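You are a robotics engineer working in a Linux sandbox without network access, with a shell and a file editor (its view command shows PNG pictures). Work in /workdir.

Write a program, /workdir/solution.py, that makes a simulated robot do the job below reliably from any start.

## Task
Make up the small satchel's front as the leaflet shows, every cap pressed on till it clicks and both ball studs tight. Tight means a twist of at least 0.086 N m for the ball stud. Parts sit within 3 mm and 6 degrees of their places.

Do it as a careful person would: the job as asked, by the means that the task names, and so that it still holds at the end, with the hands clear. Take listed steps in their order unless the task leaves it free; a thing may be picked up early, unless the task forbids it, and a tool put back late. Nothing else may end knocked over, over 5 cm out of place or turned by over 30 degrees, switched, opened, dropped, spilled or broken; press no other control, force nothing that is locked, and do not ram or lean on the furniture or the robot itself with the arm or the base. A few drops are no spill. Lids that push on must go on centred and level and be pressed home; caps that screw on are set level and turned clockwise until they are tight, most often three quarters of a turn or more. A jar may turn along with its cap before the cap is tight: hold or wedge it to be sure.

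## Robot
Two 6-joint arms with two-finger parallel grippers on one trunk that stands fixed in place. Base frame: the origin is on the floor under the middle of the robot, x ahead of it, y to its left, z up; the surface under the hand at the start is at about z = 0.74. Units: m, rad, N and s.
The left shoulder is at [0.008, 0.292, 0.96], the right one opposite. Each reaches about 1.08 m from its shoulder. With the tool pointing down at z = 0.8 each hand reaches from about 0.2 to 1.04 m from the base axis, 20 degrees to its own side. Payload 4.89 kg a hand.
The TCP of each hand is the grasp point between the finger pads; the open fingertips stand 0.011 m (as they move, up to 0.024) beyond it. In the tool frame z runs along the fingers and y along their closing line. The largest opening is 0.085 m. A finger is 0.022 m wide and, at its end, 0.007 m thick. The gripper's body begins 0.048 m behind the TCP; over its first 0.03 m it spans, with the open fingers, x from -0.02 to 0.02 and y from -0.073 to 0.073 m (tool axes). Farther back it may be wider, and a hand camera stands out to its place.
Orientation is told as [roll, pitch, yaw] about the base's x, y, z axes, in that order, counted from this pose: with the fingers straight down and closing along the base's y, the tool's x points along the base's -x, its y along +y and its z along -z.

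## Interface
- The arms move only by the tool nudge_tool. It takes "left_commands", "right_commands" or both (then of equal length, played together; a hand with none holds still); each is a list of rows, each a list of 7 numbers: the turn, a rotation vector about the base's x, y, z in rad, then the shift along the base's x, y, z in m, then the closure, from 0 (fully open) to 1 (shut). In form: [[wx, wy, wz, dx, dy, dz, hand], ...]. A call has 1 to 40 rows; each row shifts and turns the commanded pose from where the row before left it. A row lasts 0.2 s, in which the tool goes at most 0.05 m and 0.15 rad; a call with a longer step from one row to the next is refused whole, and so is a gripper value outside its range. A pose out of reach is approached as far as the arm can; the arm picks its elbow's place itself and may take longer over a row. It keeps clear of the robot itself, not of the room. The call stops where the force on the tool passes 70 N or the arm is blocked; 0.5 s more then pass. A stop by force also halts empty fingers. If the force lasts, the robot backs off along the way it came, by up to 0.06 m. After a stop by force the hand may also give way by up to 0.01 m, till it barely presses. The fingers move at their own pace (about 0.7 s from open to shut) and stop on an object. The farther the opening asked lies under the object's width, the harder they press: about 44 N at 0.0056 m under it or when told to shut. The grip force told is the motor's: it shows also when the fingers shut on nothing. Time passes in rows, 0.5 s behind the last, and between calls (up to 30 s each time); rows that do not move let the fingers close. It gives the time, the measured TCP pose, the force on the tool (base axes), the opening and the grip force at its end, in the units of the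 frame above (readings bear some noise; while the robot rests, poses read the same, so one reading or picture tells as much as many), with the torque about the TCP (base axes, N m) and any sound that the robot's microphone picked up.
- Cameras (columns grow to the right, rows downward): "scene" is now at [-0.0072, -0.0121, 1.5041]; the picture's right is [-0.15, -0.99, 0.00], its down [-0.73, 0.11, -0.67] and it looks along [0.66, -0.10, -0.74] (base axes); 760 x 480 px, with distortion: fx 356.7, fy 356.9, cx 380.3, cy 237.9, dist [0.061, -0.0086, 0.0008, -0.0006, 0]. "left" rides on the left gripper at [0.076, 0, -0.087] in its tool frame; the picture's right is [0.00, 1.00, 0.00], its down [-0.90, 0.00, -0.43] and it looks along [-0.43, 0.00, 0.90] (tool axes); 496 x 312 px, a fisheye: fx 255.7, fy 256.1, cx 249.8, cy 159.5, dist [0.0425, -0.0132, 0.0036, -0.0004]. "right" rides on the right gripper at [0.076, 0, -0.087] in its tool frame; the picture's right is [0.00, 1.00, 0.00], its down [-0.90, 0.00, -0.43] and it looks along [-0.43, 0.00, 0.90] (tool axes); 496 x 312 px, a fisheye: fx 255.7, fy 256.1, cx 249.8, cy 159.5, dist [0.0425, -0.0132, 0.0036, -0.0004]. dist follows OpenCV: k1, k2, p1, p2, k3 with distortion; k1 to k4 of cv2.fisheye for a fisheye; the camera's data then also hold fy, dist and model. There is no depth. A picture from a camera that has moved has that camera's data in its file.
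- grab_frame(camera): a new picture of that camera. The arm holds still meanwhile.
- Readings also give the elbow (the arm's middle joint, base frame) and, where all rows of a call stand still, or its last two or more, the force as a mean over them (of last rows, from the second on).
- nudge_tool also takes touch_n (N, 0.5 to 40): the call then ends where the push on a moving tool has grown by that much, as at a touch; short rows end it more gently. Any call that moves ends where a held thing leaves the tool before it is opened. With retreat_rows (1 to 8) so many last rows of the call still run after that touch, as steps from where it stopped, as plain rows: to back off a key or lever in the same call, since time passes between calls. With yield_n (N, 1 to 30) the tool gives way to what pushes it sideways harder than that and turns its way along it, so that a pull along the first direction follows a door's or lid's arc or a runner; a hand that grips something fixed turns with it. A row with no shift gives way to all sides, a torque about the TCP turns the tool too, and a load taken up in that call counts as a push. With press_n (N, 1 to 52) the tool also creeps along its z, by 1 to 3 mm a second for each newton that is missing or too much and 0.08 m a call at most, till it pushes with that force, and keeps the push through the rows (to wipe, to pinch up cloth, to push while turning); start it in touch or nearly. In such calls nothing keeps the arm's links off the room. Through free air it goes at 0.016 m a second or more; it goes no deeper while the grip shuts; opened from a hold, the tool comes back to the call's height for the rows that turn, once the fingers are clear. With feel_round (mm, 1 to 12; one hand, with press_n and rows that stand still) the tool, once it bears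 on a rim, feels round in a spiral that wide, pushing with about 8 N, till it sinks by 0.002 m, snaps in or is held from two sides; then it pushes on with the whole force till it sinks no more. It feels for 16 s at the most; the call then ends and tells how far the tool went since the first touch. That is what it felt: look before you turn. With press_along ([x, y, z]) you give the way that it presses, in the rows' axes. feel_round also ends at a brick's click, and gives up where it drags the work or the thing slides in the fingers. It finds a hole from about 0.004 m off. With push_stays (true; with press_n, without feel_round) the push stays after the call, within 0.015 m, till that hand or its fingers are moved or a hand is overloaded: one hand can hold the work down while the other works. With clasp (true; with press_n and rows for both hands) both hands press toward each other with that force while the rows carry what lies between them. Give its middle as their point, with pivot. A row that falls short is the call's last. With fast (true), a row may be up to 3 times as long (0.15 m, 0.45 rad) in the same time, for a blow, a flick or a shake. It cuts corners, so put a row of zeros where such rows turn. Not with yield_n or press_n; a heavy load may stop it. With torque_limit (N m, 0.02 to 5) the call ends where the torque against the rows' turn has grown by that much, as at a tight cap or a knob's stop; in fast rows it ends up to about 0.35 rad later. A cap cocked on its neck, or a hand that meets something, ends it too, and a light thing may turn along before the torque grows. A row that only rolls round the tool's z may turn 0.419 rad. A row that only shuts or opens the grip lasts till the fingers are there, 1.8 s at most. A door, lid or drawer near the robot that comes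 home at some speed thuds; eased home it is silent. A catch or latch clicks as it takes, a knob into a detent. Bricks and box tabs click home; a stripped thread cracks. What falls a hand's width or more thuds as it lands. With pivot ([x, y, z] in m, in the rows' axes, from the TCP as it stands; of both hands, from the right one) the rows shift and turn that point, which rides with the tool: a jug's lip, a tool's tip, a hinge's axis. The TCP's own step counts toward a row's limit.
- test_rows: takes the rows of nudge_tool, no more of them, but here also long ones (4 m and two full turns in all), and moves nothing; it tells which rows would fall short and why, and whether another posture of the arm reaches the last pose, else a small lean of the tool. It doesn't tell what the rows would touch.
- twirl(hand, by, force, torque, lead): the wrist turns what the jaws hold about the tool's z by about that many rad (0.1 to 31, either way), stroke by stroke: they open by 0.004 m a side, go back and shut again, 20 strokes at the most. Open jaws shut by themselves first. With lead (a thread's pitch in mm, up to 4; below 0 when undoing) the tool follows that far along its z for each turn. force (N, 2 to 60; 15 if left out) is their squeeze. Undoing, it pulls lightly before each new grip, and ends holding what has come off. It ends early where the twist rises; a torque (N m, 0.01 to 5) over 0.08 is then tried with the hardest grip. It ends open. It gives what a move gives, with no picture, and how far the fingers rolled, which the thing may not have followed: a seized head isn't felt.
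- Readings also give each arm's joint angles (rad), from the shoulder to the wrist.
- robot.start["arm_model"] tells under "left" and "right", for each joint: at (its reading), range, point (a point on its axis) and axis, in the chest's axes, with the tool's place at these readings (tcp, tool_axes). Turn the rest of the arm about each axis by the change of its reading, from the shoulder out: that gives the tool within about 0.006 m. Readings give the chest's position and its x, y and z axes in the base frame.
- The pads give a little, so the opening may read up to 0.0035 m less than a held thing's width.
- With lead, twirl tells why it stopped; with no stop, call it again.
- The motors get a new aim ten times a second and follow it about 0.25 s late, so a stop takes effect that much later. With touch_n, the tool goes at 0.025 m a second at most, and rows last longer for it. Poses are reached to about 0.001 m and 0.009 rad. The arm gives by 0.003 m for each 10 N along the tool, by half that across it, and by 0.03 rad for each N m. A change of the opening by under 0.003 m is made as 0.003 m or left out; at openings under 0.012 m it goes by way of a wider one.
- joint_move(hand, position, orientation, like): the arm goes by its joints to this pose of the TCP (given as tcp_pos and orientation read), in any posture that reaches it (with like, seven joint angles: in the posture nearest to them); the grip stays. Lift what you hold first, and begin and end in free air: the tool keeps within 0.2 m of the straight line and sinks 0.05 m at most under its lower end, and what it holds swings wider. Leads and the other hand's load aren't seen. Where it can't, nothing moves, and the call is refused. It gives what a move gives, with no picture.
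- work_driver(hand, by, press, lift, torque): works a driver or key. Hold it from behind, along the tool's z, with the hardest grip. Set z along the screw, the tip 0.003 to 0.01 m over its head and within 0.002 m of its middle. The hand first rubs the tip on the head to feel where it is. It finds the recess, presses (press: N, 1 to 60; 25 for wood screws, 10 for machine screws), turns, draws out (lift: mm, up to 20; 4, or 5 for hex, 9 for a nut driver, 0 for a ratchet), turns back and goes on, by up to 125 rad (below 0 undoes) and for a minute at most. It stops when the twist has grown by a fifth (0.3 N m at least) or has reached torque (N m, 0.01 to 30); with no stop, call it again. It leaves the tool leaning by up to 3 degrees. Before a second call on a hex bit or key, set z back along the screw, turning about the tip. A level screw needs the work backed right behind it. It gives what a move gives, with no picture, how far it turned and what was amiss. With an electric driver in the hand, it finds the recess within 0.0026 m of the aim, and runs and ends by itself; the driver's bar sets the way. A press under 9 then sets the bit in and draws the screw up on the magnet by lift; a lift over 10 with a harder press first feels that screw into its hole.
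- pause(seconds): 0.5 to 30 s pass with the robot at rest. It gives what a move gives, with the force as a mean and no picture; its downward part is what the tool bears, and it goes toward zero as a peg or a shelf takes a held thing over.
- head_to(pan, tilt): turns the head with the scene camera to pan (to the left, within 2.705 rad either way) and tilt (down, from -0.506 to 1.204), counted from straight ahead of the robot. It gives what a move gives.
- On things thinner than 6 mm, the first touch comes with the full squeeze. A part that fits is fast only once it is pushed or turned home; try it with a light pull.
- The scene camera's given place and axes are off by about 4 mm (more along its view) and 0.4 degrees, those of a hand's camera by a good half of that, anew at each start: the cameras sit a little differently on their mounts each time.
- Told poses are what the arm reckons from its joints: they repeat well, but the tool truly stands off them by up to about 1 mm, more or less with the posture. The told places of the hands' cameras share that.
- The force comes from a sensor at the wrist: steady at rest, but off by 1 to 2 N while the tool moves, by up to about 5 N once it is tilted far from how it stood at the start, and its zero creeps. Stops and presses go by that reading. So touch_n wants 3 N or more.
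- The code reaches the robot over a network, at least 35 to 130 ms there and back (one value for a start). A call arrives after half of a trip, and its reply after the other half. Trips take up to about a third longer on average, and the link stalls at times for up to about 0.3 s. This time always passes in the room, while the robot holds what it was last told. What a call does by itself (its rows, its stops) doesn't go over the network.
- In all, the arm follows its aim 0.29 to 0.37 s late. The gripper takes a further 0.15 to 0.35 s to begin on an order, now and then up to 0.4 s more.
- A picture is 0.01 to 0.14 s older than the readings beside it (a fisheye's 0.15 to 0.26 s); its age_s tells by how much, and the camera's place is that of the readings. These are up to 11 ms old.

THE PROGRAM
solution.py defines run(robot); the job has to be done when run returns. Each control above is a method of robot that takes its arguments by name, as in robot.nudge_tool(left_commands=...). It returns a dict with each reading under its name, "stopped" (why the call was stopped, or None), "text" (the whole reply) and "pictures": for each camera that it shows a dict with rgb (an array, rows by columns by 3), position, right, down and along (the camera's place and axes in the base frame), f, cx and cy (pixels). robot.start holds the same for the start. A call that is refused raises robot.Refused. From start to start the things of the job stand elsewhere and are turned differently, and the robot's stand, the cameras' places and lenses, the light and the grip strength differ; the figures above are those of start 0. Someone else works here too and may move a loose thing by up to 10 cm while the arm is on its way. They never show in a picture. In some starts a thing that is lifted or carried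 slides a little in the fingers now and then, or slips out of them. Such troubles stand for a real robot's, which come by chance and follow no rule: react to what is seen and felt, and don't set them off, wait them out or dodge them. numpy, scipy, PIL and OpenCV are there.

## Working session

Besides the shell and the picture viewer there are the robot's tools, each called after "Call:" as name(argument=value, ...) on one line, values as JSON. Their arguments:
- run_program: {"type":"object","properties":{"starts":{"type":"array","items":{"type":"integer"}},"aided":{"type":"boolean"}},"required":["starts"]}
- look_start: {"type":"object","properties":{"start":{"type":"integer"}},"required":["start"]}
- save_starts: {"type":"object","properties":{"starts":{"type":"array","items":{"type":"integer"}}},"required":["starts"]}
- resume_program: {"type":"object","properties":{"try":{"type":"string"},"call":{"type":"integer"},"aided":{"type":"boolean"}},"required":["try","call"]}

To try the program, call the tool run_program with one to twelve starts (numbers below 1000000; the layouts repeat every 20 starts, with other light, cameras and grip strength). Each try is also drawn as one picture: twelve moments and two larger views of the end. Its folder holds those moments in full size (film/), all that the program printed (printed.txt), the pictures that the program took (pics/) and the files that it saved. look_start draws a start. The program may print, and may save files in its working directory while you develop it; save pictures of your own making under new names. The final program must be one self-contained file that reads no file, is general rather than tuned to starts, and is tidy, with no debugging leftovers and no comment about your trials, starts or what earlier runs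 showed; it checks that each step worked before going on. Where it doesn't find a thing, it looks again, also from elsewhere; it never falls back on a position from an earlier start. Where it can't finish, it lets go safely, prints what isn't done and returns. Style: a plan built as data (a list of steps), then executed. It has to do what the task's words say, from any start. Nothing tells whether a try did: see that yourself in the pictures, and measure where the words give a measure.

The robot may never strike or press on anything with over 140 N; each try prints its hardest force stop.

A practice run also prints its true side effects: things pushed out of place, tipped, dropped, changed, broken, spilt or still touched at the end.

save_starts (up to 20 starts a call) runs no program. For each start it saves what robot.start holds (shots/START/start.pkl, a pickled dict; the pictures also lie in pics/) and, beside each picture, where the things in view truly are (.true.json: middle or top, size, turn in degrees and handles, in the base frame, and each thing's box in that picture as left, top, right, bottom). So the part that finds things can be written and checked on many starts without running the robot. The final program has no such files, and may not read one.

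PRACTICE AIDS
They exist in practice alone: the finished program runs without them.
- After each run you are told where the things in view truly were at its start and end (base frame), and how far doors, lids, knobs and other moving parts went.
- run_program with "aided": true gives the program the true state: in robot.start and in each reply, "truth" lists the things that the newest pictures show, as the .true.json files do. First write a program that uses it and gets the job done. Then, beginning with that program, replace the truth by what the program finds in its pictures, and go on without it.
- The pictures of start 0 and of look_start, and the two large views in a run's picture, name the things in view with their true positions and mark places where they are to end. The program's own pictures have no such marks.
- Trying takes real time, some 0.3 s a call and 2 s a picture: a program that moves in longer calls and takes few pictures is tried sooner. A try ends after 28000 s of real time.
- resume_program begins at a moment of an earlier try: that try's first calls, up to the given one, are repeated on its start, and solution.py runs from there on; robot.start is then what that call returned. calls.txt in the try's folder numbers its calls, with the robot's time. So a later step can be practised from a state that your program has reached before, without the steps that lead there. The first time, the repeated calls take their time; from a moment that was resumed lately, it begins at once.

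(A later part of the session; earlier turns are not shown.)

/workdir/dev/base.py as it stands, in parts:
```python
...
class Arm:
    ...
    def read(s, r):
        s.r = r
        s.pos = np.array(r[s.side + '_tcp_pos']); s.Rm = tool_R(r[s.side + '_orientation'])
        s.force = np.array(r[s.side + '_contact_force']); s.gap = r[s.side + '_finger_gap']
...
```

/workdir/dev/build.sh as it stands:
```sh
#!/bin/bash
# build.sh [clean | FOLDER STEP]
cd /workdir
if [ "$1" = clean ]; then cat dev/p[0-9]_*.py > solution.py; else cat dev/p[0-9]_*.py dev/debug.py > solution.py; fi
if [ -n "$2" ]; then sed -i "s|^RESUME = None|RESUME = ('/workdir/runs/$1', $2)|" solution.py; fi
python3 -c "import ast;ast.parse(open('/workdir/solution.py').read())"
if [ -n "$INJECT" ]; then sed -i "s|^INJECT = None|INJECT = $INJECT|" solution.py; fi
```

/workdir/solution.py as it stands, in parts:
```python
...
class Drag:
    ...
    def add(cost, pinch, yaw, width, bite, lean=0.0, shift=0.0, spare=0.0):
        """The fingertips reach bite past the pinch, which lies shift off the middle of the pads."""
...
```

```bash
cd /workdir; sed -n 1,290p dev/p8_job.py
```

```text
# ---------------------------------------------------------------- the job

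LAY, PRESS, SCREW, SQUARE = 'lay', 'press', 'screw', 'square'


@dataclass(frozen=True)
class Step:
    shape: Shape
    place: tuple  # of the part's origin in the satchel's frame, in mm
    action: str

    @property
    def seat(self):
        return frame(np.array(self.place) * MM)

    def __str__(self):
        return f'{self.action} the {self.shape.name} at {self.place[:2]} mm'


# The leaflet's steps, in its order. The tabs hang on one post each, so their turn is checked before capping and at the end.
PLAN = [
    Step(FLAP, (0, 42.1, 4), LAY),
    Step(POCKET, (0, -40.1, 4), LAY),
    *[Step(RIVET_CAP, (x, -44.1, 4), PRESS) for x in (-89.2, 89.2)],
    Step(BADGE, (0, 44.5, 8), LAY),
    Step(NOSE_CAP, (0, 27, 8), PRESS),
    *[Step(EYE_CAP, (x, 50, 8), PRESS) for x in (-15, 15)],
    *[Step(STRAP, (x, -2, 8), LAY) for x in (-54.1, 54.1)],
    *[Step(TAB, (x, 48.1, 8), LAY) for x in (-89.2, 89.2)],
    *[Step(RIVET_CAP, (x, 48.1, 8), PRESS) for x in (-54.1, 54.1)],
    *[Step(shape, (x, 48.1, 8), action) for x in (-89.2, 89.2) for shape, action in ((TAB, SQUARE), (RIVET_CAP, PRESS))],
    *[Step(CONCHO, (x, -44.1, 8), LAY) for x in (-54.1, 54.1)],
    *[Step(STUD, (x, -44.1, 12), SCREW) for x in (-54.1, 54.1)],
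    *[Step(TAB, (x, 48.1, 8), SQUARE) for x in (-89.2, 89.2)],
]
PART_COUNTS = Counter(step.shape for step in PLAN if step.action != SQUARE)
TIGHTENING_TORQUE, TIGHT_ENOUGH = 0.16, 0.10
TRIES = 24


def is_tight(stopped):
    """Whether a twirl ended at the torque asked for, or with the fingers slipping at one that is enough."""
    slipping = re.search(r'at about ([0-9.]+) N m', stopped or '')
    return float(slipping[1]) >= TIGHT_ENOUGH if slipping else 'twist' in (stopped or '')


class Job:
    def __init__(self, robot):
        self.robot, self.room = robot, Room()
        self.hands = [Hand(robot, 'left'), Hand(robot, 'right')]  # the one at work comes first
        self.load = None  # the part in the hand at work, with its pose in the hand's frame
        self.plan_in_hand = None  # the move for which that part was taken
        self.lost_at = None  # where the hand was when something went wrong
        self.pans = cycle((0.0, 0.4, -0.4))  # where the head looks next
        self.offsets = cycle(1.4 * MM * level((0, 0, 0), yaw)[:3, 0] for yaw in YAWS[[0, 8, 16, 12, 20, 4]])

    @property
    def hand(self):
        return self.hands[0]

    # ------------------------------------------------------------ getting about

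    def travel(self, goal):
        """Takes the hand at work to a pose; an empty hand whose arm is stuck goes to its parking place instead."""
        hand = self.hand
        load = self.load.points[::3] if self.load else np.zeros((0, 3))
        try:
            corners = way_to(Space(self.room), hand, goal, load)
            hand.move(*corners)
            if corners[-1][2, 3] > goal[2, 3] + MM:
                hand.move(goal)
        except Blocked:
            self.room.failures.append((hand.side, goal))
            if hand.shortfalls >= 3 and not self.load:
                hand.unwind(self.room.parking(hand.outward))
            raise

    def park(self):
        self.travel(self.room.parking(self.hand.outward))

    def use(self, hand):
        if hand is not self.hand:
            self.park()
            self.hands.reverse()

    def go_over(self, poses, gap, without):
        """Brings the handier hand just over the easiest of these poses, at this opening; gives that pose."""
        space = Space(self.room, without)
        hand, pose = min(((hand, pose) for hand in self.hands for pose in poses), key=lambda option:
                         space.rate(option[0], lifted(option[1], 2 * MM), gap) + 3 * (option[0] is not self.hand))
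        self.use(hand)
        hand.ask_gap(gap)
        self.travel(lifted(pose, 0.012))
        hand.settle(lifted(pose, 0.012))
        return pose

    # ------------------------------------------------------------ looking

    def look(self):
        picture = self.hand.look()
        picture.screens += [(self.room.satchel, box) for box in SATCHEL_BOXES]
        return picture

    def views_of(self, point, height, count, hands):
        """Poses for looking at a point, for the one of the hands that sees it best; that hand takes over."""
        space = Space(self.room)
        options = [(*viewpoints(space, hand, point, height, count), hand) for hand in hands]
        poses, _, hand = min(options, key=lambda option: option[1] + 0.5 * (option[2] is not self.hand)
                             + 2 * norm(point - option[2].base))
        if poses:
            self.use(hand)
        return poses[::-1] if yaw_of(self.hand.pose) > 0 else poses

    def pictures_of(self, point, height, count):
        pictures = []
        for pose in self.views_of(point, height, count, [self.hand] if self.load else self.hands):
            if not self.load:
                self.hand.ask_gap(FULL_GAP)
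            with suppress(Blocked):
                self.travel(pose)
                pictures.append(self.check_load() if self.load else self.look())
        return pictures

    def wide_view(self, centre, half_size=0.23):
        return TopView(self.pictures_of(centre, 0.17, 3), centre, half_size)

    def turn_head(self):
        self.robot.head_to(pan=next(self.pans), tilt=0.85)

    def overview(self):
        """A view from the head that shows the satchel, and the satchel's rough pose."""
        for _ in range(4):
            data = self.robot.grab_frame(camera='scene')['pictures']['scene']
            view = TopView([Picture(data, white_balance([data]))], (0.7, 0), (0.42, 0.72), 3 * MM)
            satchel = find_satchel(view)
            if satchel is not None:
                return view, satchel
            self.turn_head()
        raise GiveUp('the satchel is not to be seen')

    def calibrate(self, hand):
        snapshots = []
        for pose in self.views_of(self.room.satchel[:3, 3], 0.10, 3, [hand]):
            self.travel(pose)
            snapshots.append(hand.snapshot())
        if snapshots:
            hand.gains = white_balance(snapshots)
            pictures = [hand.develop(data) for data in snapshots]
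            rough = find_satchel(TopView(pictures, self.room.satchel[:3, 3], 0.24), FAINT)
            if rough is not None:
                satchel = Thing(SATCHEL, hand.calibrate(pictures, rough))
                satchel = level_reading(satchel, [hand.develop(data) for data in snapshots])
                if satchel.score > SURE:
                    self.room.satchel = on_table(satchel.pose)
                    return
        self.turn_head()
        raise Trouble(f'the {hand.side} camera does not show the satchel')

    def view_board(self, centre, outward, half_size=0.23):
        """A view of the board that is taken to lie about this place, and its corners or None."""
        for _ in range(2):
            view = self.wide_view(centre, half_size)
            board = find_board(view, self.room.satchel, outward) if view.pictures else None
            if board is None or norm(board.mean(0) - centre) < half_size - 0.18:
                break
            centre = board.mean(0)
        return view, board

    def survey(self):
        """Finds the satchel, the fixtures around it and the parts on the boards; sets up both hands' cameras."""
        room = self.room
        room.wall = find_wall(Picture(self.robot.start['pictures']['scene']))
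        for hand in self.hands:
            hand.move(lifted(hand.pose, max(0, 0.95 - hand.pose[2, 3])), room.parking(hand.outward))
        overview, satchel = self.overview()
        room.leaflet, room.boards, room.loose = find_leaflet(overview.pictures[0], satchel[:3, 3]), [], []
        room.overview, room.satchel = overview, satchel
        for hand in list(self.hands):
            self.calibrate(hand)
            board = find_board(overview, room.satchel, hand.outward)
            centre = room.satchel[:3, 3] + (0, 0.29 * hand.outward, BOARD - FACE) if board is None else board.mean(0)
            view, board = self.view_board(centre, hand.outward)
            room.boards += [] if board is None else [board]
            if view.pictures:
                room.leaflet = fit(LEAFLET, room.leaflet, view.pictures, [8, 8, 0, 0, 0, 15], FAR).pose
                room.note(room.laid_out(view))
        room.note_stands()
        room.satchel_home = room.satchel[:3, 3]
        return True

    def check_satchel(self, pictures):
        """Renews the satchel's pose from pictures, by little unless they clearly ask for more; tells whether they show it."""
        close, wide = (fit(SATCHEL, self.room.satchel, pictures, [2, 2, 0.3, 0, 0, 10], reaches)
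                       for reaches in (NEAR[2:], NEAR))
        result = wide if wide.share > close.share + 0.05 else close
        if result.share > 0.3:
            self.room.satchel = on_table(result.pose)
        return result.share > 0.3

    def refind_satchel(self):
        """Seeks the satchel around its last place, and then from the head."""
        room = self.room
        view = self.wide_view(room.satchel[:3, 3], 0.28)
        rough = find_satchel(view, FAIR) if view.pictures else None
        if rough is None:
            self.park()
            rough = self.overview()[1]
        room.satchel = min((rough, rough @ level((0, 0, 0), np.pi)), key=lambda pose: norm(pose - room.satchel))
        pictures = self.pictures_of(rough[:3, 3], 0.11, 2)
        if pictures:
            room.satchel = fit(SATCHEL, room.satchel, pictures, [8, 8, 0, 0, 0, 40], (14, 11, *FAR)).pose

    def follow_board(self, thing):
        """Looks whether the board that a part lay on has been moved, and the part with it."""
        room, parts = self.room, []
        for board in [board for board in room.boards if covers(board, thing.middle)]:
            view, corners = self.view_board(board.mean(0), np.sign(board[:, 1].mean() - room.satchel[1, 3]), 0.28)
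            parts = [] if corners is None else room.shift_board(board, corners)
            for part in parts:
                part.pose = spotted(part, view.pictures).pose
        return thing in parts

    def inspect(self, thing):
        """Looks closely where a part is taken to lie, and notes what is seen there in its stead."""
        reach, room = thing.shape.reach, self.room
        pictures = self.pictures_of(thing.middle, 0.07 + reach / 2, 3)
        if pictures:
            room.forget(thing)
            found = room.strays(TopView(pictures, thing.middle, 0.065 + reach), SURE, [thing])
            for seen in found:
                seen.inspected = True
            room.note(found)

    def search(self, shape, start):
        """Looks over the table, ever farther from a place, till one more part of this shape is found."""
        room, count = self.room, len(self.room.loose_of(shape))
        places = lattice((0.42, room.wall + 0.14, BOARD), (0.86, 0.45, BOARD), 0.22)
        for place in [np.r_[start[:2], BOARD], *sorted(places, key=lambda place: norm(place - start))]:
            view = self.wide_view(place)
            for thing in room.strays(view, FAINT)[:3] if view.pictures else ():
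                self.inspect(thing)
                if len(room.loose_of(shape)) > count:
                    return

    def locate(self, shape):
        """Makes sure that a part of this shape is at hand; one that was just lost is sought first."""
        room = self.room
        for thing in room.loose_of(shape):
            if shape is STUD and not thing.inspected:
                self.inspect(thing)
        if shape in room.missing and self.lost_at is not None:
            self.search(shape, self.lost_at)
        self.lost_at = None
        if not room.loose_of(shape):
            self.search(shape, room.satchel[:3, 3])
        if not room.loose_of(shape):
            raise GiveUp(f'no {shape.name} is to be found within reach')

    # ------------------------------------------------------------ handling a part

    def grip(self, move):
        """Shuts the fingers on a part where it lies; gives the part, with its pose in the hand's frame."""
        hand, thing, grasp, shape = move.hand, move.thing, move.grasp, move.thing.shape
        self.use(hand)
        hand.ask_gap(grasp.width + grasp.opening)
        over = lifted(thing.pose @ grasp.pose, 0.025)
        self.travel(over)
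        seen = spotted(thing, [self.look()])
        if seen.score < FAIR:
            if not self.follow_board(thing):
                self.room.forget(thing)
                self.room.failures.append((hand.side, over))
            raise Trouble(f'the {shape.name} is not where it was')
        self.room.forget(thing)
        goal = seen.pose @ grasp.pose
        hand.move(lifted(goal, 0.012))
        hand.settle(lifted(goal, 0.012), min(0.8 * MM, grasp.opening / 8))
        reached = any(hand.feel(lifted(goal, -grasp.spare), force) < grasp.spare + 1.5 * MM for force in (4, 6))
        if reached:
            hand.set_gap(max(0, grasp.width - (6 if isinstance(shape, Turned) else 4.5) * MM))
        if not (reached and hand.holds and -3.5 * MM < hand.gap - grasp.width < 2 * MM):
            self.room.failures.append((hand.side, goal))
            raise Trouble(f'the fingers did not get round the {shape.name}')
        return Thing(shape, inverse(hand.pose) @ seen.pose)

    def pick(self, move):
        self.load, self.plan_in_hand = self.grip(move), move
        self.hand.move(lifted(self.hand.pose, 0.014), step=0.007)
```

```bash
cd /workdir; sed -n 291,560p dev/p8_job.py
```

```text
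    def check_load(self):
        """Looks how the part sits in the fingers; gives the picture, with the part as a screen."""
        hand, load = self.hand, self.load
        picture = self.look()
        spread = np.array([2, 2, 0.4, 10, 10, 20] if isinstance(load.shape, Plate) else [2, 2, 0.3, 0, 0, 0])
        seen = judged(load.shape, hand.pose @ load.pose, [picture], spread)
        slid = judged(load.shape, hand.pose @ load.pose, [picture], 3 * spread, (14, 11, *FAR))
        seen = slid if slid.score > seen.score + 0.08 else seen
        if not hand.holds or seen.score < FAINT:
            raise Trouble(f'the {load.shape.name} is not in the fingers as it was')
        load.pose = inverse(hand.pose) @ seen.pose
        picture.screens.append((seen.pose, load.shape.box + [[-MM], [MM]]))
        return picture

    def let_go(self, rise=0.03):
        self.load = None
        self.hand.set_gap(self.hand.gap + RELEASE)
        self.hand.move(lifted(self.hand.pose, rise), step=0.015)

    def set_down(self, goal):
        """Lets the part in the hand go on the table, and looks how it comes to lie."""
        hand, part, pose = self.hand, Thing(self.load.shape, goal), goal @ inverse(self.load.pose)
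        self.travel(lifted(pose, 0.015))
        hand.feel(lifted(pose, -4 * MM), step=4 * MM)
        self.load, self.lost_at = None, part.middle
        hand.set_gap(FULL_GAP)
        hand.move(hand.pose @ frame(0.04 * UP))
        self.room.loose.append(part)
        self.inspect(part)

    def drag(self, drag):
        hand, thing = drag.hand, drag.thing
        self.use(hand)
        hand.ask_gap(0)
        self.travel(lifted(drag.pose, 0.02))
        self.room.failures.append((hand.side, drag.pose))
        hand.feel(lifted(drag.pose, -0.008))
        pressed = lifted(hand.pose, (-4.5 if thing.shape is SATCHEL else -2) * MM)
        hand.play(hand.rows([pressed, shifted(pressed, drag.way)], 5 * MM))
        hand.play(hand.rows([lifted(hand.pose, 0.035)]))
        thing.pose, self.lost_at = shifted(thing.pose, drag.way), thing.middle
        self.refind_satchel()
        for part in [thing] if thing in self.room.loose else [part for part in self.room.loose if part.inspected]:
            self.inspect(part)

    def free_hand(self):
        """Puts down or lets go of whatever a mishap has left in the fingers."""
        hand, move = self.hand, self.plan_in_hand
        if self.load and hand.holds:
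            space, spot = Space(self.room), self.room.free_spots(None)[0]
            goals = releases(move.thing, move.grasp, spot, yaw_of(self.room.satchel), True)
            self.set_down(min(goals, key=lambda goal: goal[0] + space.rate(
                hand, lifted(goal[1], 2 * MM) @ move.grasp.pose, move.grasp.width))[1])
        elif self.lost_at is not None and hand.closure > 0:
            self.let_go(max(0.01, 0.84 - hand.pose[2, 3]))

    # ------------------------------------------------------------ fitting a part

    def hover(self, seat, height):
        """Brings the part in the hand over a seat in the satchel's frame; gives the hand's pose with the part on that seat."""
        hand, room = self.hand, self.room
        for _ in range(5):
            start = lifted(room.satchel @ seat, height) @ inverse(self.load.pose)
            if norm(difference(start, hand.pose)[:2]) > 0.01:
                self.travel(start)
            else:
                hand.move(start, step=0.01)
            if not self.check_satchel([self.check_load()]):
                self.refind_satchel()
                continue
            goal = room.satchel @ seat @ inverse(self.load.pose)
            error = difference(lifted(goal, height), hand.pose)
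            if norm(error[:2]) < 2.5 * MM and norm(error[3:]) < 0.04:
                return goal
        raise Trouble(f'the {self.load.shape.name} does not come to rest over its seat')

    def put_on(self, step, seat):
        """Lowers the part in the hand over its posts. If it misses them, the satchel is measured anew, then felt for."""
        height, slack = {LAY: (0.020, 4.5 * MM), PRESS: (0.011, 5 * MM), SCREW: (0.013, 8 * MM)}[step.action]
        for misses in range(5):
            if misses == 1:
                self.refind_satchel()
            goal = shifted(self.hover(seat, height), next(self.offsets) if misses > 1 else np.zeros(3))
            self.hand.settle(lifted(goal, height), turn=0.005 if isinstance(step.shape, Plate) else 0.012)
            if any(self.hand.feel(lifted(goal, -MM), force) < slack for force in (4, 7)):
                self.load = None  # it is on its posts now, and mustn't be lifted after a mishap
                return
        raise Trouble(f'the {step.shape.name} does not go over its posts')

    def push(self, force):
        self.hand.feel(lifted(self.hand.pose, -0.014), force, 1.2 * MM)

    def fit_part(self, step, move):
        """Takes a part to its seat, and there begins to fasten it while it is still held."""
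        hand = move.hand
        self.pick(move)
        hand.heard_snap = False
        self.put_on(step, inverse(self.room.satchel) @ move.goal)
        if step.action == PRESS and abs(move.grasp.lean) < 15:
            self.push(15)
        if step.action == SCREW:
            hand.play([[0, 0, -0.2, 0, 0, 0, hand.closure]] * 8, press_n=5)
        self.let_go()
        self.room.loose.append(Thing(step.shape, self.room.satchel @ step.seat))

    def press_home(self, part):
        """Presses a cap that sits on its post with the shut fingertips, unless it has clicked already."""
        if any(hand.heard_snap for hand in self.hands):
            return
        top = carry(part.pose, UP * (part.shape.height + finger_reach(0)))
        pose = self.go_over([level(top, yaw) for yaw in YAWS], 0, part)
        self.hand.feel(pose)
        self.push(22)
        self.hand.ask_gap(0.03)
        self.hand.move(lifted(pose, 0.025), step=0.015)
        if not self.hand.heard_snap:
            raise Trouble(f'the {part.shape.name} did not click')

    def screw_tight(self, step, part):
        """Turns a stud that sits on its post till it has twice met the tightening torque."""
        gap, met = 2 * STUD.radius + 8 * MM, 0
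        home = level((self.room.satchel @ step.seat)[:3, 3] + UP * (finger_reach(gap) + 1.5 * MM), 0.5)
        pose = lifted(self.go_over([home], gap, part), 5 * MM)
        hand = self.hand
        for _ in range(10):
            hand.move(pose)
            hand.settle(pose)
            stopped = hand.note(self.robot.twirl(hand=hand.side, by=12, force=20, torque=TIGHTENING_TORQUE, lead=0.8))
            hand.ask_gap(gap)
            met += is_tight(stopped)
            if met == 2 or 'hold nothing' in (stopped or ''):
                break
            pose = lifted(home, max(0, hand.pose[2, 3] - home[2, 3]))
        hand.move(lifted(hand.pose, 0.03), step=0.015)
        if met < 2:
            raise Trouble('the ball stud does not get tight')

    def lies_on_seat(self, step, thing, rise):
        error = difference(thing.pose, self.room.satchel @ step.seat)
        turn = norm(error[3:]) if isinstance(step.shape, Plate) else tilt_of(thing.pose)
        return norm(error[:2]) < 3 * MM and -3 * MM < error[2] < rise and turn < 0.1

    def confirm(self, step):
        """Looks whether the part lies on its seat."""
        picture = self.look()
        self.check_satchel([picture])
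        spread = [2, 2, 1, 15, 15, 40] if isinstance(step.shape, Plate) else [2, 2, 1, 0, 0, 0]
        seen = judged(step.shape, self.room.satchel @ step.seat, [picture], spread)
        if seen.score < FAIR or not self.lies_on_seat(step, seen, 2.5 * MM):
            raise Trouble(f'the {step.shape.name} is not seen on its seat')

    # ------------------------------------------------------------ doing a step

    def choose(self, step):
        """What to do next to bring a part to the step's seat; a part that has been astray goes first."""
        room, hands, things = self.room, self.hands, self.room.loose_of(step.shape)
        for group in ([thing for thing in things if thing.inspected], [thing for thing in things if not thing.inspected]):
            choice = (cheapest(topple(room, hands, thing) for thing in group if thing.on_edge)
                      or cheapest(next_move(room, hands, thing, step.seat) for thing in group)
                      or cheapest(clear_neighbour(room, hands, thing) for thing in group)
                      or cheapest(drag_free(room, hands, thing) for thing in group)
                      or cheapest(drag_satchel(room, hands, thing) for thing in group))
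            if choice:
                return choice
        for thing in things:
            room.forget(thing)
            room.doubted.append(thing)
        raise Trouble(f'no {step.shape.name} lies where a hand can take it')

    def seated(self, step):
        """The loose part that already sits on the step's posts, or None."""
        rise = (7 if step.action == SCREW else 2.5) * MM
        return next((thing for thing in self.room.loose_of(step.shape) if self.lies_on_seat(step, thing, rise)), None)

    def attempt(self, step):
        """Brings a part one move nearer to its place; tells whether that finished the step."""
        self.free_hand()
        self.locate(step.shape)
        if not self.seated(step):
            choice = self.choose(step)
            if isinstance(choice, Drag):
                self.drag(choice)
                return False
            if not choice.final:
                self.pick(choice)
                self.set_down(choice.goal)
                return False
            self.fit_part(step, choice)
        part = self.seated(step)
        try:
            if step.action == PRESS:
                self.press_home(part)
            if step.action == SCREW:
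                self.screw_tight(step, part)
            if not part.inspected:
                self.confirm(step)
        finally:
            self.room.forget(part)
        self.room.fitted.append((step.shape, step.seat))
        return True

    def square(self, step):
        """Tells whether a fitted part lies straight; if not, turns it about its post."""
        room = self.room
        self.free_hand()
        self.lost_at = None
        pictures = self.pictures_of((room.satchel @ step.seat)[:3, 3], 0.09, 2)
        if not (pictures and self.check_satchel(pictures)):
            self.refind_satchel()
            return False
        for picture in pictures:
            picture.screens += [(cap.pose, cap.shape.box) for cap in room.on_satchel() if cap.shape is RIVET_CAP]
        seat = room.satchel @ step.seat
        seen = best(judged(step.shape, seat @ level((0, 0, 0), yaw), pictures, [1, 1, 0.5, 0, 0, 150]) for yaw in YAWS)
        if seen.score < FAIR:
            raise Trouble(f'the {step.shape.name} is not seen on its post')
        if norm(difference(seen.pose, seat)[3:]) < np.radians(3.5):
            return True
        without = copy(room)
        without.fitted = [(shape, at) for shape, at in room.fitted if shape is not step.shape or norm(at - step.seat) > MM]
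        move = next_move(without, self.hands, seen, step.seat)
        if not (move and move.final):
            raise Trouble(f'no hand can turn the {step.shape.name}')
        held = self.grip(move)
        self.hand.play(self.hand.rows([move.goal @ inverse(held.pose)]), torque_limit=0.6)
        self.let_go()
        return False

    def persist(self, what, attempt):
        """Repeats an attempt till it tells that it is done."""
        for _ in range(TRIES):
            try:
                if attempt():
                    return
            except (Trouble, self.robot.Refused) as trouble:
                print(f'{trouble}; trying again')
                self.lost_at = self.hand.pose[:3, 3]
        raise GiveUp(f'could not {what}')

    def do(self, step):
        for hand in self.hands:
            hand.heard_snap = False
        self.persist(step, lambda: self.square(step) if step.action == SQUARE else self.attempt(step))

    def clear_hands(self):
        if self.room.satchel is not None:
            for action in (self.free_hand, self.park):
                with suppress(Trouble, GiveUp, self.robot.Refused):
                    action()


def run(robot):
    job, steps = Job(robot), list(PLAN)
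    try:
        job.persist('survey the table', job.survey)
        while steps:
            job.do(steps[0])
            steps.pop(0)
    except GiveUp as reason:
        print(f'Stopped: {reason}. Not done: ' + '; '.join(map(str, steps)))
    job.clear_hands()
```

```bash
cd /workdir; dev/build.sh clean; awk 'length>120{print FILENAME": "FNR": "length}' dev/p[0-9]_*.py; python3 -m pyflakes solution.py 2>&1 | head; python3 - <<'E'
import ast,re,collections
src=open('/workdir/solution.py').read()
t=ast.parse(src)
names=set()
for n in ast.walk(t):
    if isinstance(n,(ast.FunctionDef,ast.ClassDef)): names.add(n.name)
    if isinstance(n,ast.Name) and isinstance(n.ctx,ast.Store) and n.id.isupper(): names.add(n.id)
    if isinstance(n,ast.Attribute) and isinstance(n.ctx,ast.Store): names.add(n.attr)
    if isinstance(n,ast.alias): names.add(n.asname or n.name)
for n in sorted(names):
    c=len(re.findall(r'\b'+re.escape(n)+r'\b',src))
    if c<2: print(n,c)
E
cat dev/debug.py
```

```text
dev/p4_find.py: 66: 121
dev/p4_find.py: 108: 122
dev/p4_find.py: 227: 122
dev/p4_find.py: 246: 121
dev/p5_hand.py: 40: 123
dev/p5_hand.py: 60: 122
dev/p5_hand.py: 134: 125
dev/p6_room.py: 92: 123
dev/p6_room.py: 93: 125
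dev/p6_room.py: 104: 122
dev/p6_room.py: 168: 124
dev/p6_room.py: 207: 122
dev/p7_plan.py: 9: 122
dev/p7_plan.py: 76: 121
dev/p7_plan.py: 113: 128
dev/p7_plan.py: 159: 122
dev/p7_plan.py: 201: 124
dev/p8_job.py: 22: 124
dev/p8_job.py: 33: 121
dev/p8_job.py: 194: 126
dev/p8_job.py: 351: 127
dev/p8_job.py: 369: 121
dev/p8_job.py: 448: 122
dev/p8_job.py: 511: 123
python3.13: No module named pyflakes
__str__ 1


# ================================================================ DEV ONLY
import pickle, time, traceback, io, os
np.set_printoptions(precision=2, suppress=True, linewidth=220)
RESUME = None
class Slip(Trouble): pass
INJECT = None
_log = open('log.txt', 'w'); _S = dict(calls=0, t=0.0, pics=0, depth=0, shots=[])
def LOG(*a):
    print('[%4d %6.1f p%d]' % (_S['calls'], _S['t'], _S['pics']), ' ' * _S['depth'], *a, file=_log, flush=True)
_SHAPES = {s.name: s for s in (*PART_COUNTS, SATCHEL, LEAFLET)}
class _Spy:
    def __init__(self, robot):
        self._r = robot; self.start = robot.start; self.Refused = robot.Refused
    def __getattr__(self, name):
        f = getattr(self._r, name)
        def call(**k):
            r = f(**k); _S['calls'] += 1; _S['t'] = r.get('time', _S['t'])
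            if name == 'grab_frame':
                _S['pics'] += 1
            if 'truth' in r: _S['truth'] = r['truth']
            heard = [l for l in r.get('text', '').splitlines() if l.startswith('heard')]
            st = r.get('stopped')
            if heard or (st and 'as much as was asked' not in st) or name == 'twirl':
                LOG('   >', name, heard, (st or '')[:150], {q: r[q] for q in ('fingers rolled', 'strokes') if q in r})
            _S['last'] = r if name != 'grab_frame' else _S.get('last')
            return r
        return call
def _pack(o, memo):
    if isinstance(o, Shape): return ('#shape', o.name)
    if isinstance(o, _Spy): return ('#robot',)
    if isinstance(o, cycle): return ('#cycle',)
    if isinstance(o, (list, tuple)): return type(o)(_pack(x, memo) for x in o)
    if type(o).__name__ in globals() and hasattr(o, '__dict__') and type(o).__module__ == Job.__module__:
        return ('#obj', type(o).__name__, {k: _pack(v, memo) for k, v in o.__dict__.items()})
    return o
def _unpack(o, robot):
    if isinstance(o, tuple) and o and isinstance(o[0], str) and o[0].startswith('#'):
        if o[0] == '#shape': return _SHAPES[o[1]]
        if o[0] == '#robot': return robot
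        if o[0] == '#cycle': return None
        r = object.__new__(globals()[o[1]]); r.__dict__.update({k: _unpack(v, robot) for k, v in o[2].items()})
        if o[1] == 'Hand': r.__dict__.setdefault('shortfalls', 0)
        if o[1] == 'Room': r.__dict__.setdefault('doubted', [])
        return r
    if isinstance(o, (list, tuple)): return type(o)(_unpack(x, robot) for x in o)
    return o
def _dump(o, name): pickle.dump(_pack(o, {}), open(name, 'wb'))
def _load(name, robot=None): return _unpack(pickle.load(open(name, 'rb')), robot)
def P6(T): return '(%.1f %.1f %.1f y%.1f t%.1f)' % (*(T[:3, 3] * 1e3), np.degrees(yaw_of(T)), np.degrees(tilt_of(T)))
def _show(x):
    if isinstance(x, np.ndarray): return P6(x) if x.shape == (4, 4) else str(x * 1e3) if x.size <= 6 else 'arr'
    if isinstance(x, Thing): return '%s%s s%.2f' % (x.shape.name, P6(x.pose), x.score)
    if isinstance(x, Move): return 'Move %s %s c%.1f hand%s -> %s %s' % (x.hand.side, _show(x.thing), x.cost, P6(x.thing.pose @ x.grasp.pose), P6(x.goal @ x.grasp.pose), 'final' if x.final else 'STAGE lean %.0f part%s' % (x.grasp.lean, P6(x.goal)))
    if isinstance(x, Drag): return 'Drag %s %s c%.1f hand%s way %s' % (x.hand.side, _show(x.thing), x.cost, P6(x.pose), x.way * 1e3)
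    if isinstance(x, Hand): return x.side
    if isinstance(x, Fit): return 'Fit%s sh%.2f' % (P6(x.pose), x.share)
    if isinstance(x, Shape): return x.name
    if isinstance(x, (float, np.floating)): return '%.4g' % x
    if isinstance(x, (Step, str, bool, int, np.bool_)) or x is None: return str(x)
    return type(x).__name__
def _trace(cls, name, after=None, before=True):
    f = getattr(cls, name, None)
    if f is None: return
    def g(self, *a, **k):
        if before: LOG(name, *map(_show, a))
        _S['depth'] += 1
        try: r = f(self, *a, **k)
        except Exception as e:
            _S['depth'] -= 1; LOG('!!', name, type(e).__name__, e); raise
        _S['depth'] -= 1
        if after: LOG('=' + name, after(self, r, *a))
        return r
    setattr(cls, name, g)
def _force(h): return 'F%s' % np.array(_S['last'].get(h.side + '_contact_force'))
for _n in ('pick', 'put_on', 'set_down', 'press_home', 'screw_tight', 'confirm', 'search', 'refind_satchel', 'inspect', 'drag', 'square'): _trace(Job, _n)
_trace(Job, 'choose', lambda s, r, *a: _show(r) + ' cpu %.0f' % time.process_time(), False)
_trace(Job, 'follow_board', lambda s, r, *a: '%s %s' % (r, [b.mean(0) * 1e3 for b in s.room.boards]))
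_trace(Job, 'calibrate', lambda s, r, h: '%s mount %s rise %.1f sat %s' % (h.side, difference(h.mount, CAMERA_MOUNT) * 1e3, h.rise * 1e3, P6(s.room.satchel)), False)
_trace(Job, 'check_load', lambda s, r: 'gap %.1f grip %.0f load %s' % (s.hand.gap * 1e3, s.hand.grip, P6(s.load.pose)), False)
_trace(Job, 'check_satchel', lambda s, r, *a: '%s %s' % (r, P6(s.room.satchel)), False)
_trace(Room, 'laid_out', lambda s, r, *a: ''.join('\n          ' + _show(t) for t in r), False)
def _truths(v):
    T = _S.get('truth') or []; T = T['things'] if isinstance(T, dict) else T
    return ''.join('\n            true %s %s' % (t['name'], np.array(t['centre']) * 1e3) for t in T if t['name'] == _S.get('shape'))
_trace(Room, 'strays', lambda s, r, v, *a: 'cpu %.0f' % time.process_time() + ''.join('\n          ' + _show(t) for t in r[:4]) + _truths(v), False)
_trace(Hand, 'feel', lambda s, r, g, *a: '%.1f xy %s %s %s' % (r * 1e3, (s.pose[:2, 3] - g[:2, 3]) * 1e3, _force(s), a), False)
_trace(Hand, 'set_gap', lambda s, r, g: 'asked %.1f gap %.1f grip %.0f %s' % (g * 1e3, s.gap * 1e3, s.grip, _force(s)), False)
_judged = judged
def judged(shape, pose, pictures, *a, **k):
    import sys
    r = _judged(shape, pose, pictures, *a, **k)
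    who = sys._getframe(1).f_code.co_name
    if who in ('spotted', 'check_load', 'confirm'):
        LOG('judged in', who, _show(r), 'col %.2f' % colour_match(shape, r.pose, pictures), 'd', difference(r.pose, pose) * 1e3)
    return r
_best = best
def best(things):
    import sys
    r = _best(things)
    if sys._getframe(1).f_code.co_name == 'square': LOG('square sees', _show(r))
    return r
_develop = Hand.develop
def _develop2(self, data):
    p = _develop(self, data)
    _S['shots'].append(dict(n=_S['pics'], call=_S['calls'], side=self.side, data=data, gains=self.gains, pose=p.pose, hand=p.hand, gap=self.gap, truth=_S.get('truth')))
    return p
Hand.develop = _develop2
def _save(job, name):
    ov = job.room.overview; ov.cache = {}
    job.room.overview = None; _dump(job, name); job.room.overview = ov
    if not os.path.exists('overview.pkl'): _dump(ov, 'overview.pkl')
def _index(step): return next(i for i, s in enumerate(PLAN) if s is step)
_do = Job.do
def _do2(self, step):
    k = _index(step); _S['shape'] = step.shape.name; LOG('======', k, step, 'cpu %.0f real %.0f' % (time.process_time(), time.time() - _S['t0']))
    _save(self, 'job%02d.pkl' % k); _S['drop'] = bool(INJECT) and (k in INJECT or k + 100 in INJECT or k + 400 in INJECT); _S['flip'] = bool(INJECT) and k + 100 in INJECT
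    _S['askew'] = bool(INJECT) and k + 200 in INJECT; _S['drag'] = bool(INJECT) and k + 400 in INJECT
    if INJECT and k + 300 in INJECT:
        room = self.room; b = next(b for b in room.boards if covers(b, room.loose_of(step.shape)[0].middle)); c = b.mean(0)
        way = np.array([-0.05, 0.03, 0]) if k != 4 else np.array([-0.015, -0.02, 0])
        LOG('@@@@ BOARD BELIEF MOVED', c * 1e3, len(room.shift_board(b, carry(level(c + way, 0.1) @ frame(-c), b))))
    if not INJECT: return _do(self, step)
    try: return _do(self, step)
    except GiveUp as e:
        LOG('@@@@ GAVE UP', k, e); print('gave up', k, e); self.lost_at = self.hand.pose[:3, 3]; self.free_hand(); self.lost_at = None
        for t in self.room.loose_of(step.shape):
            if t.inspected: self.room.forget(t)
        self.room.fitted.append((step.shape, shifted(step.seat, (0, 0, -0.03))))
_travel = Job.travel
def _travel2(self, goal):
    import sys
    if not (_S.get('drop') and self.load and sys._getframe(1).f_code.co_name == 'hover'): return _travel(self, goal)
    _S['drop'] = False; hand = self.hand
    if _S['flip']:
        space = Space(self.room); spot = self.room.free_spots(None)[0]
        pose = min((level(spot + 0.028 * UP, yaw) @ leaning(76) for yaw in YAWS), key=lambda p: space.rate(hand, p, 0.03))
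        _travel(self, pose); hand.set_gap(FULL_GAP); hand.move(hand.pose @ frame(0.04 * UP)); LOG('@@@@ TIPPED', self.load.shape.name, P6(hand.pose))
        raise Slip('injected')
    rows = hand.rows(way_to(Space(self.room), hand, goal, self.load.points[::3]))
    rng = np.random.default_rng(int(abs(hand.pose[0, 3]) * 1e7)); k = int(rng.uniform(0.15, 0.95) * len(rows))
    hand.ask_gap(hand.gap + 0.008); rows = (rows[:k] + [r[:6] + [hand.closure] for r in rows[k:k + 3]])
    hand.play(rows); LOG('@@@@ DROPPED', self.load.shape.name, k, P6(hand.pose))
    raise Slip('injected')
Job.travel = _travel2
Job.do = _do2
_put_on = Job.put_on
Job.put_on = lambda self, step, seat: _put_on(self, step, seat @ level((0, 0, 0), -0.25 * np.sign(seat[0, 3])) if _S.get('askew') else seat)
_confirm = Job.confirm
Job.confirm = lambda self, step: None if _S.get('askew') else _confirm(self, step)
_choose = Job.choose
def _choose2(self, step):
    if any(t.inspected for t in self.room.loose_of(step.shape)): _save(self, 'choose%04d.pkl' % _S['calls'])
    for t in [t for t in self.room.loose_of(step.shape) if t.inspected and _S.get('drag')]:
        _S['drag'] = False; d = drag_free(self.room, self.hands, t); LOG('@@@@ FORCED', _show(d))
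        if d: return d
    return _choose(self, step)
Job.choose = _choose2
_run = run
def run(robot):
    spy = _Spy(robot); _S['t0'] = t0 = time.time()
    global INJECT
    try:
        if isinstance(INJECT, list):
            m = re.search(r'start(\d+)', os.getcwd()); n = int(m[1]) if m else int(abs(robot.start['left_tcp_pos'][0]) * 1e4)
            only, INJECT = INJECT[n % len(INJECT)]; LOG(os.getcwd(), n, only, INJECT)
            Job.do = lambda self, step: _do2(self, step) if _index(step) in only else None
        if RESUME:
            folder, k = RESUME
            def ready(self):
                self.__dict__.update({a: b for a, b in _load('%s/job%02d.pkl' % (folder, k), spy).__dict__.items() if a not in ('pans', 'offsets')}); self.room.overview = _load(folder + '/overview.pkl')
                self.room.failures = list(self.room.failures); return True
            Job.survey = ready
            Job.do = lambda self, step: _do2(self, step) if _index(step) >= k else None
        _run(spy)
    except Exception:
        LOG(traceback.format_exc()); print(traceback.format_exc()[-600:])
    finally:
        LOG('END cpu %.0f real %.0f' % (time.process_time(), time.time() - t0))
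        pickle.dump(_S['shots'], open('shots.pkl', 'wb'))
```

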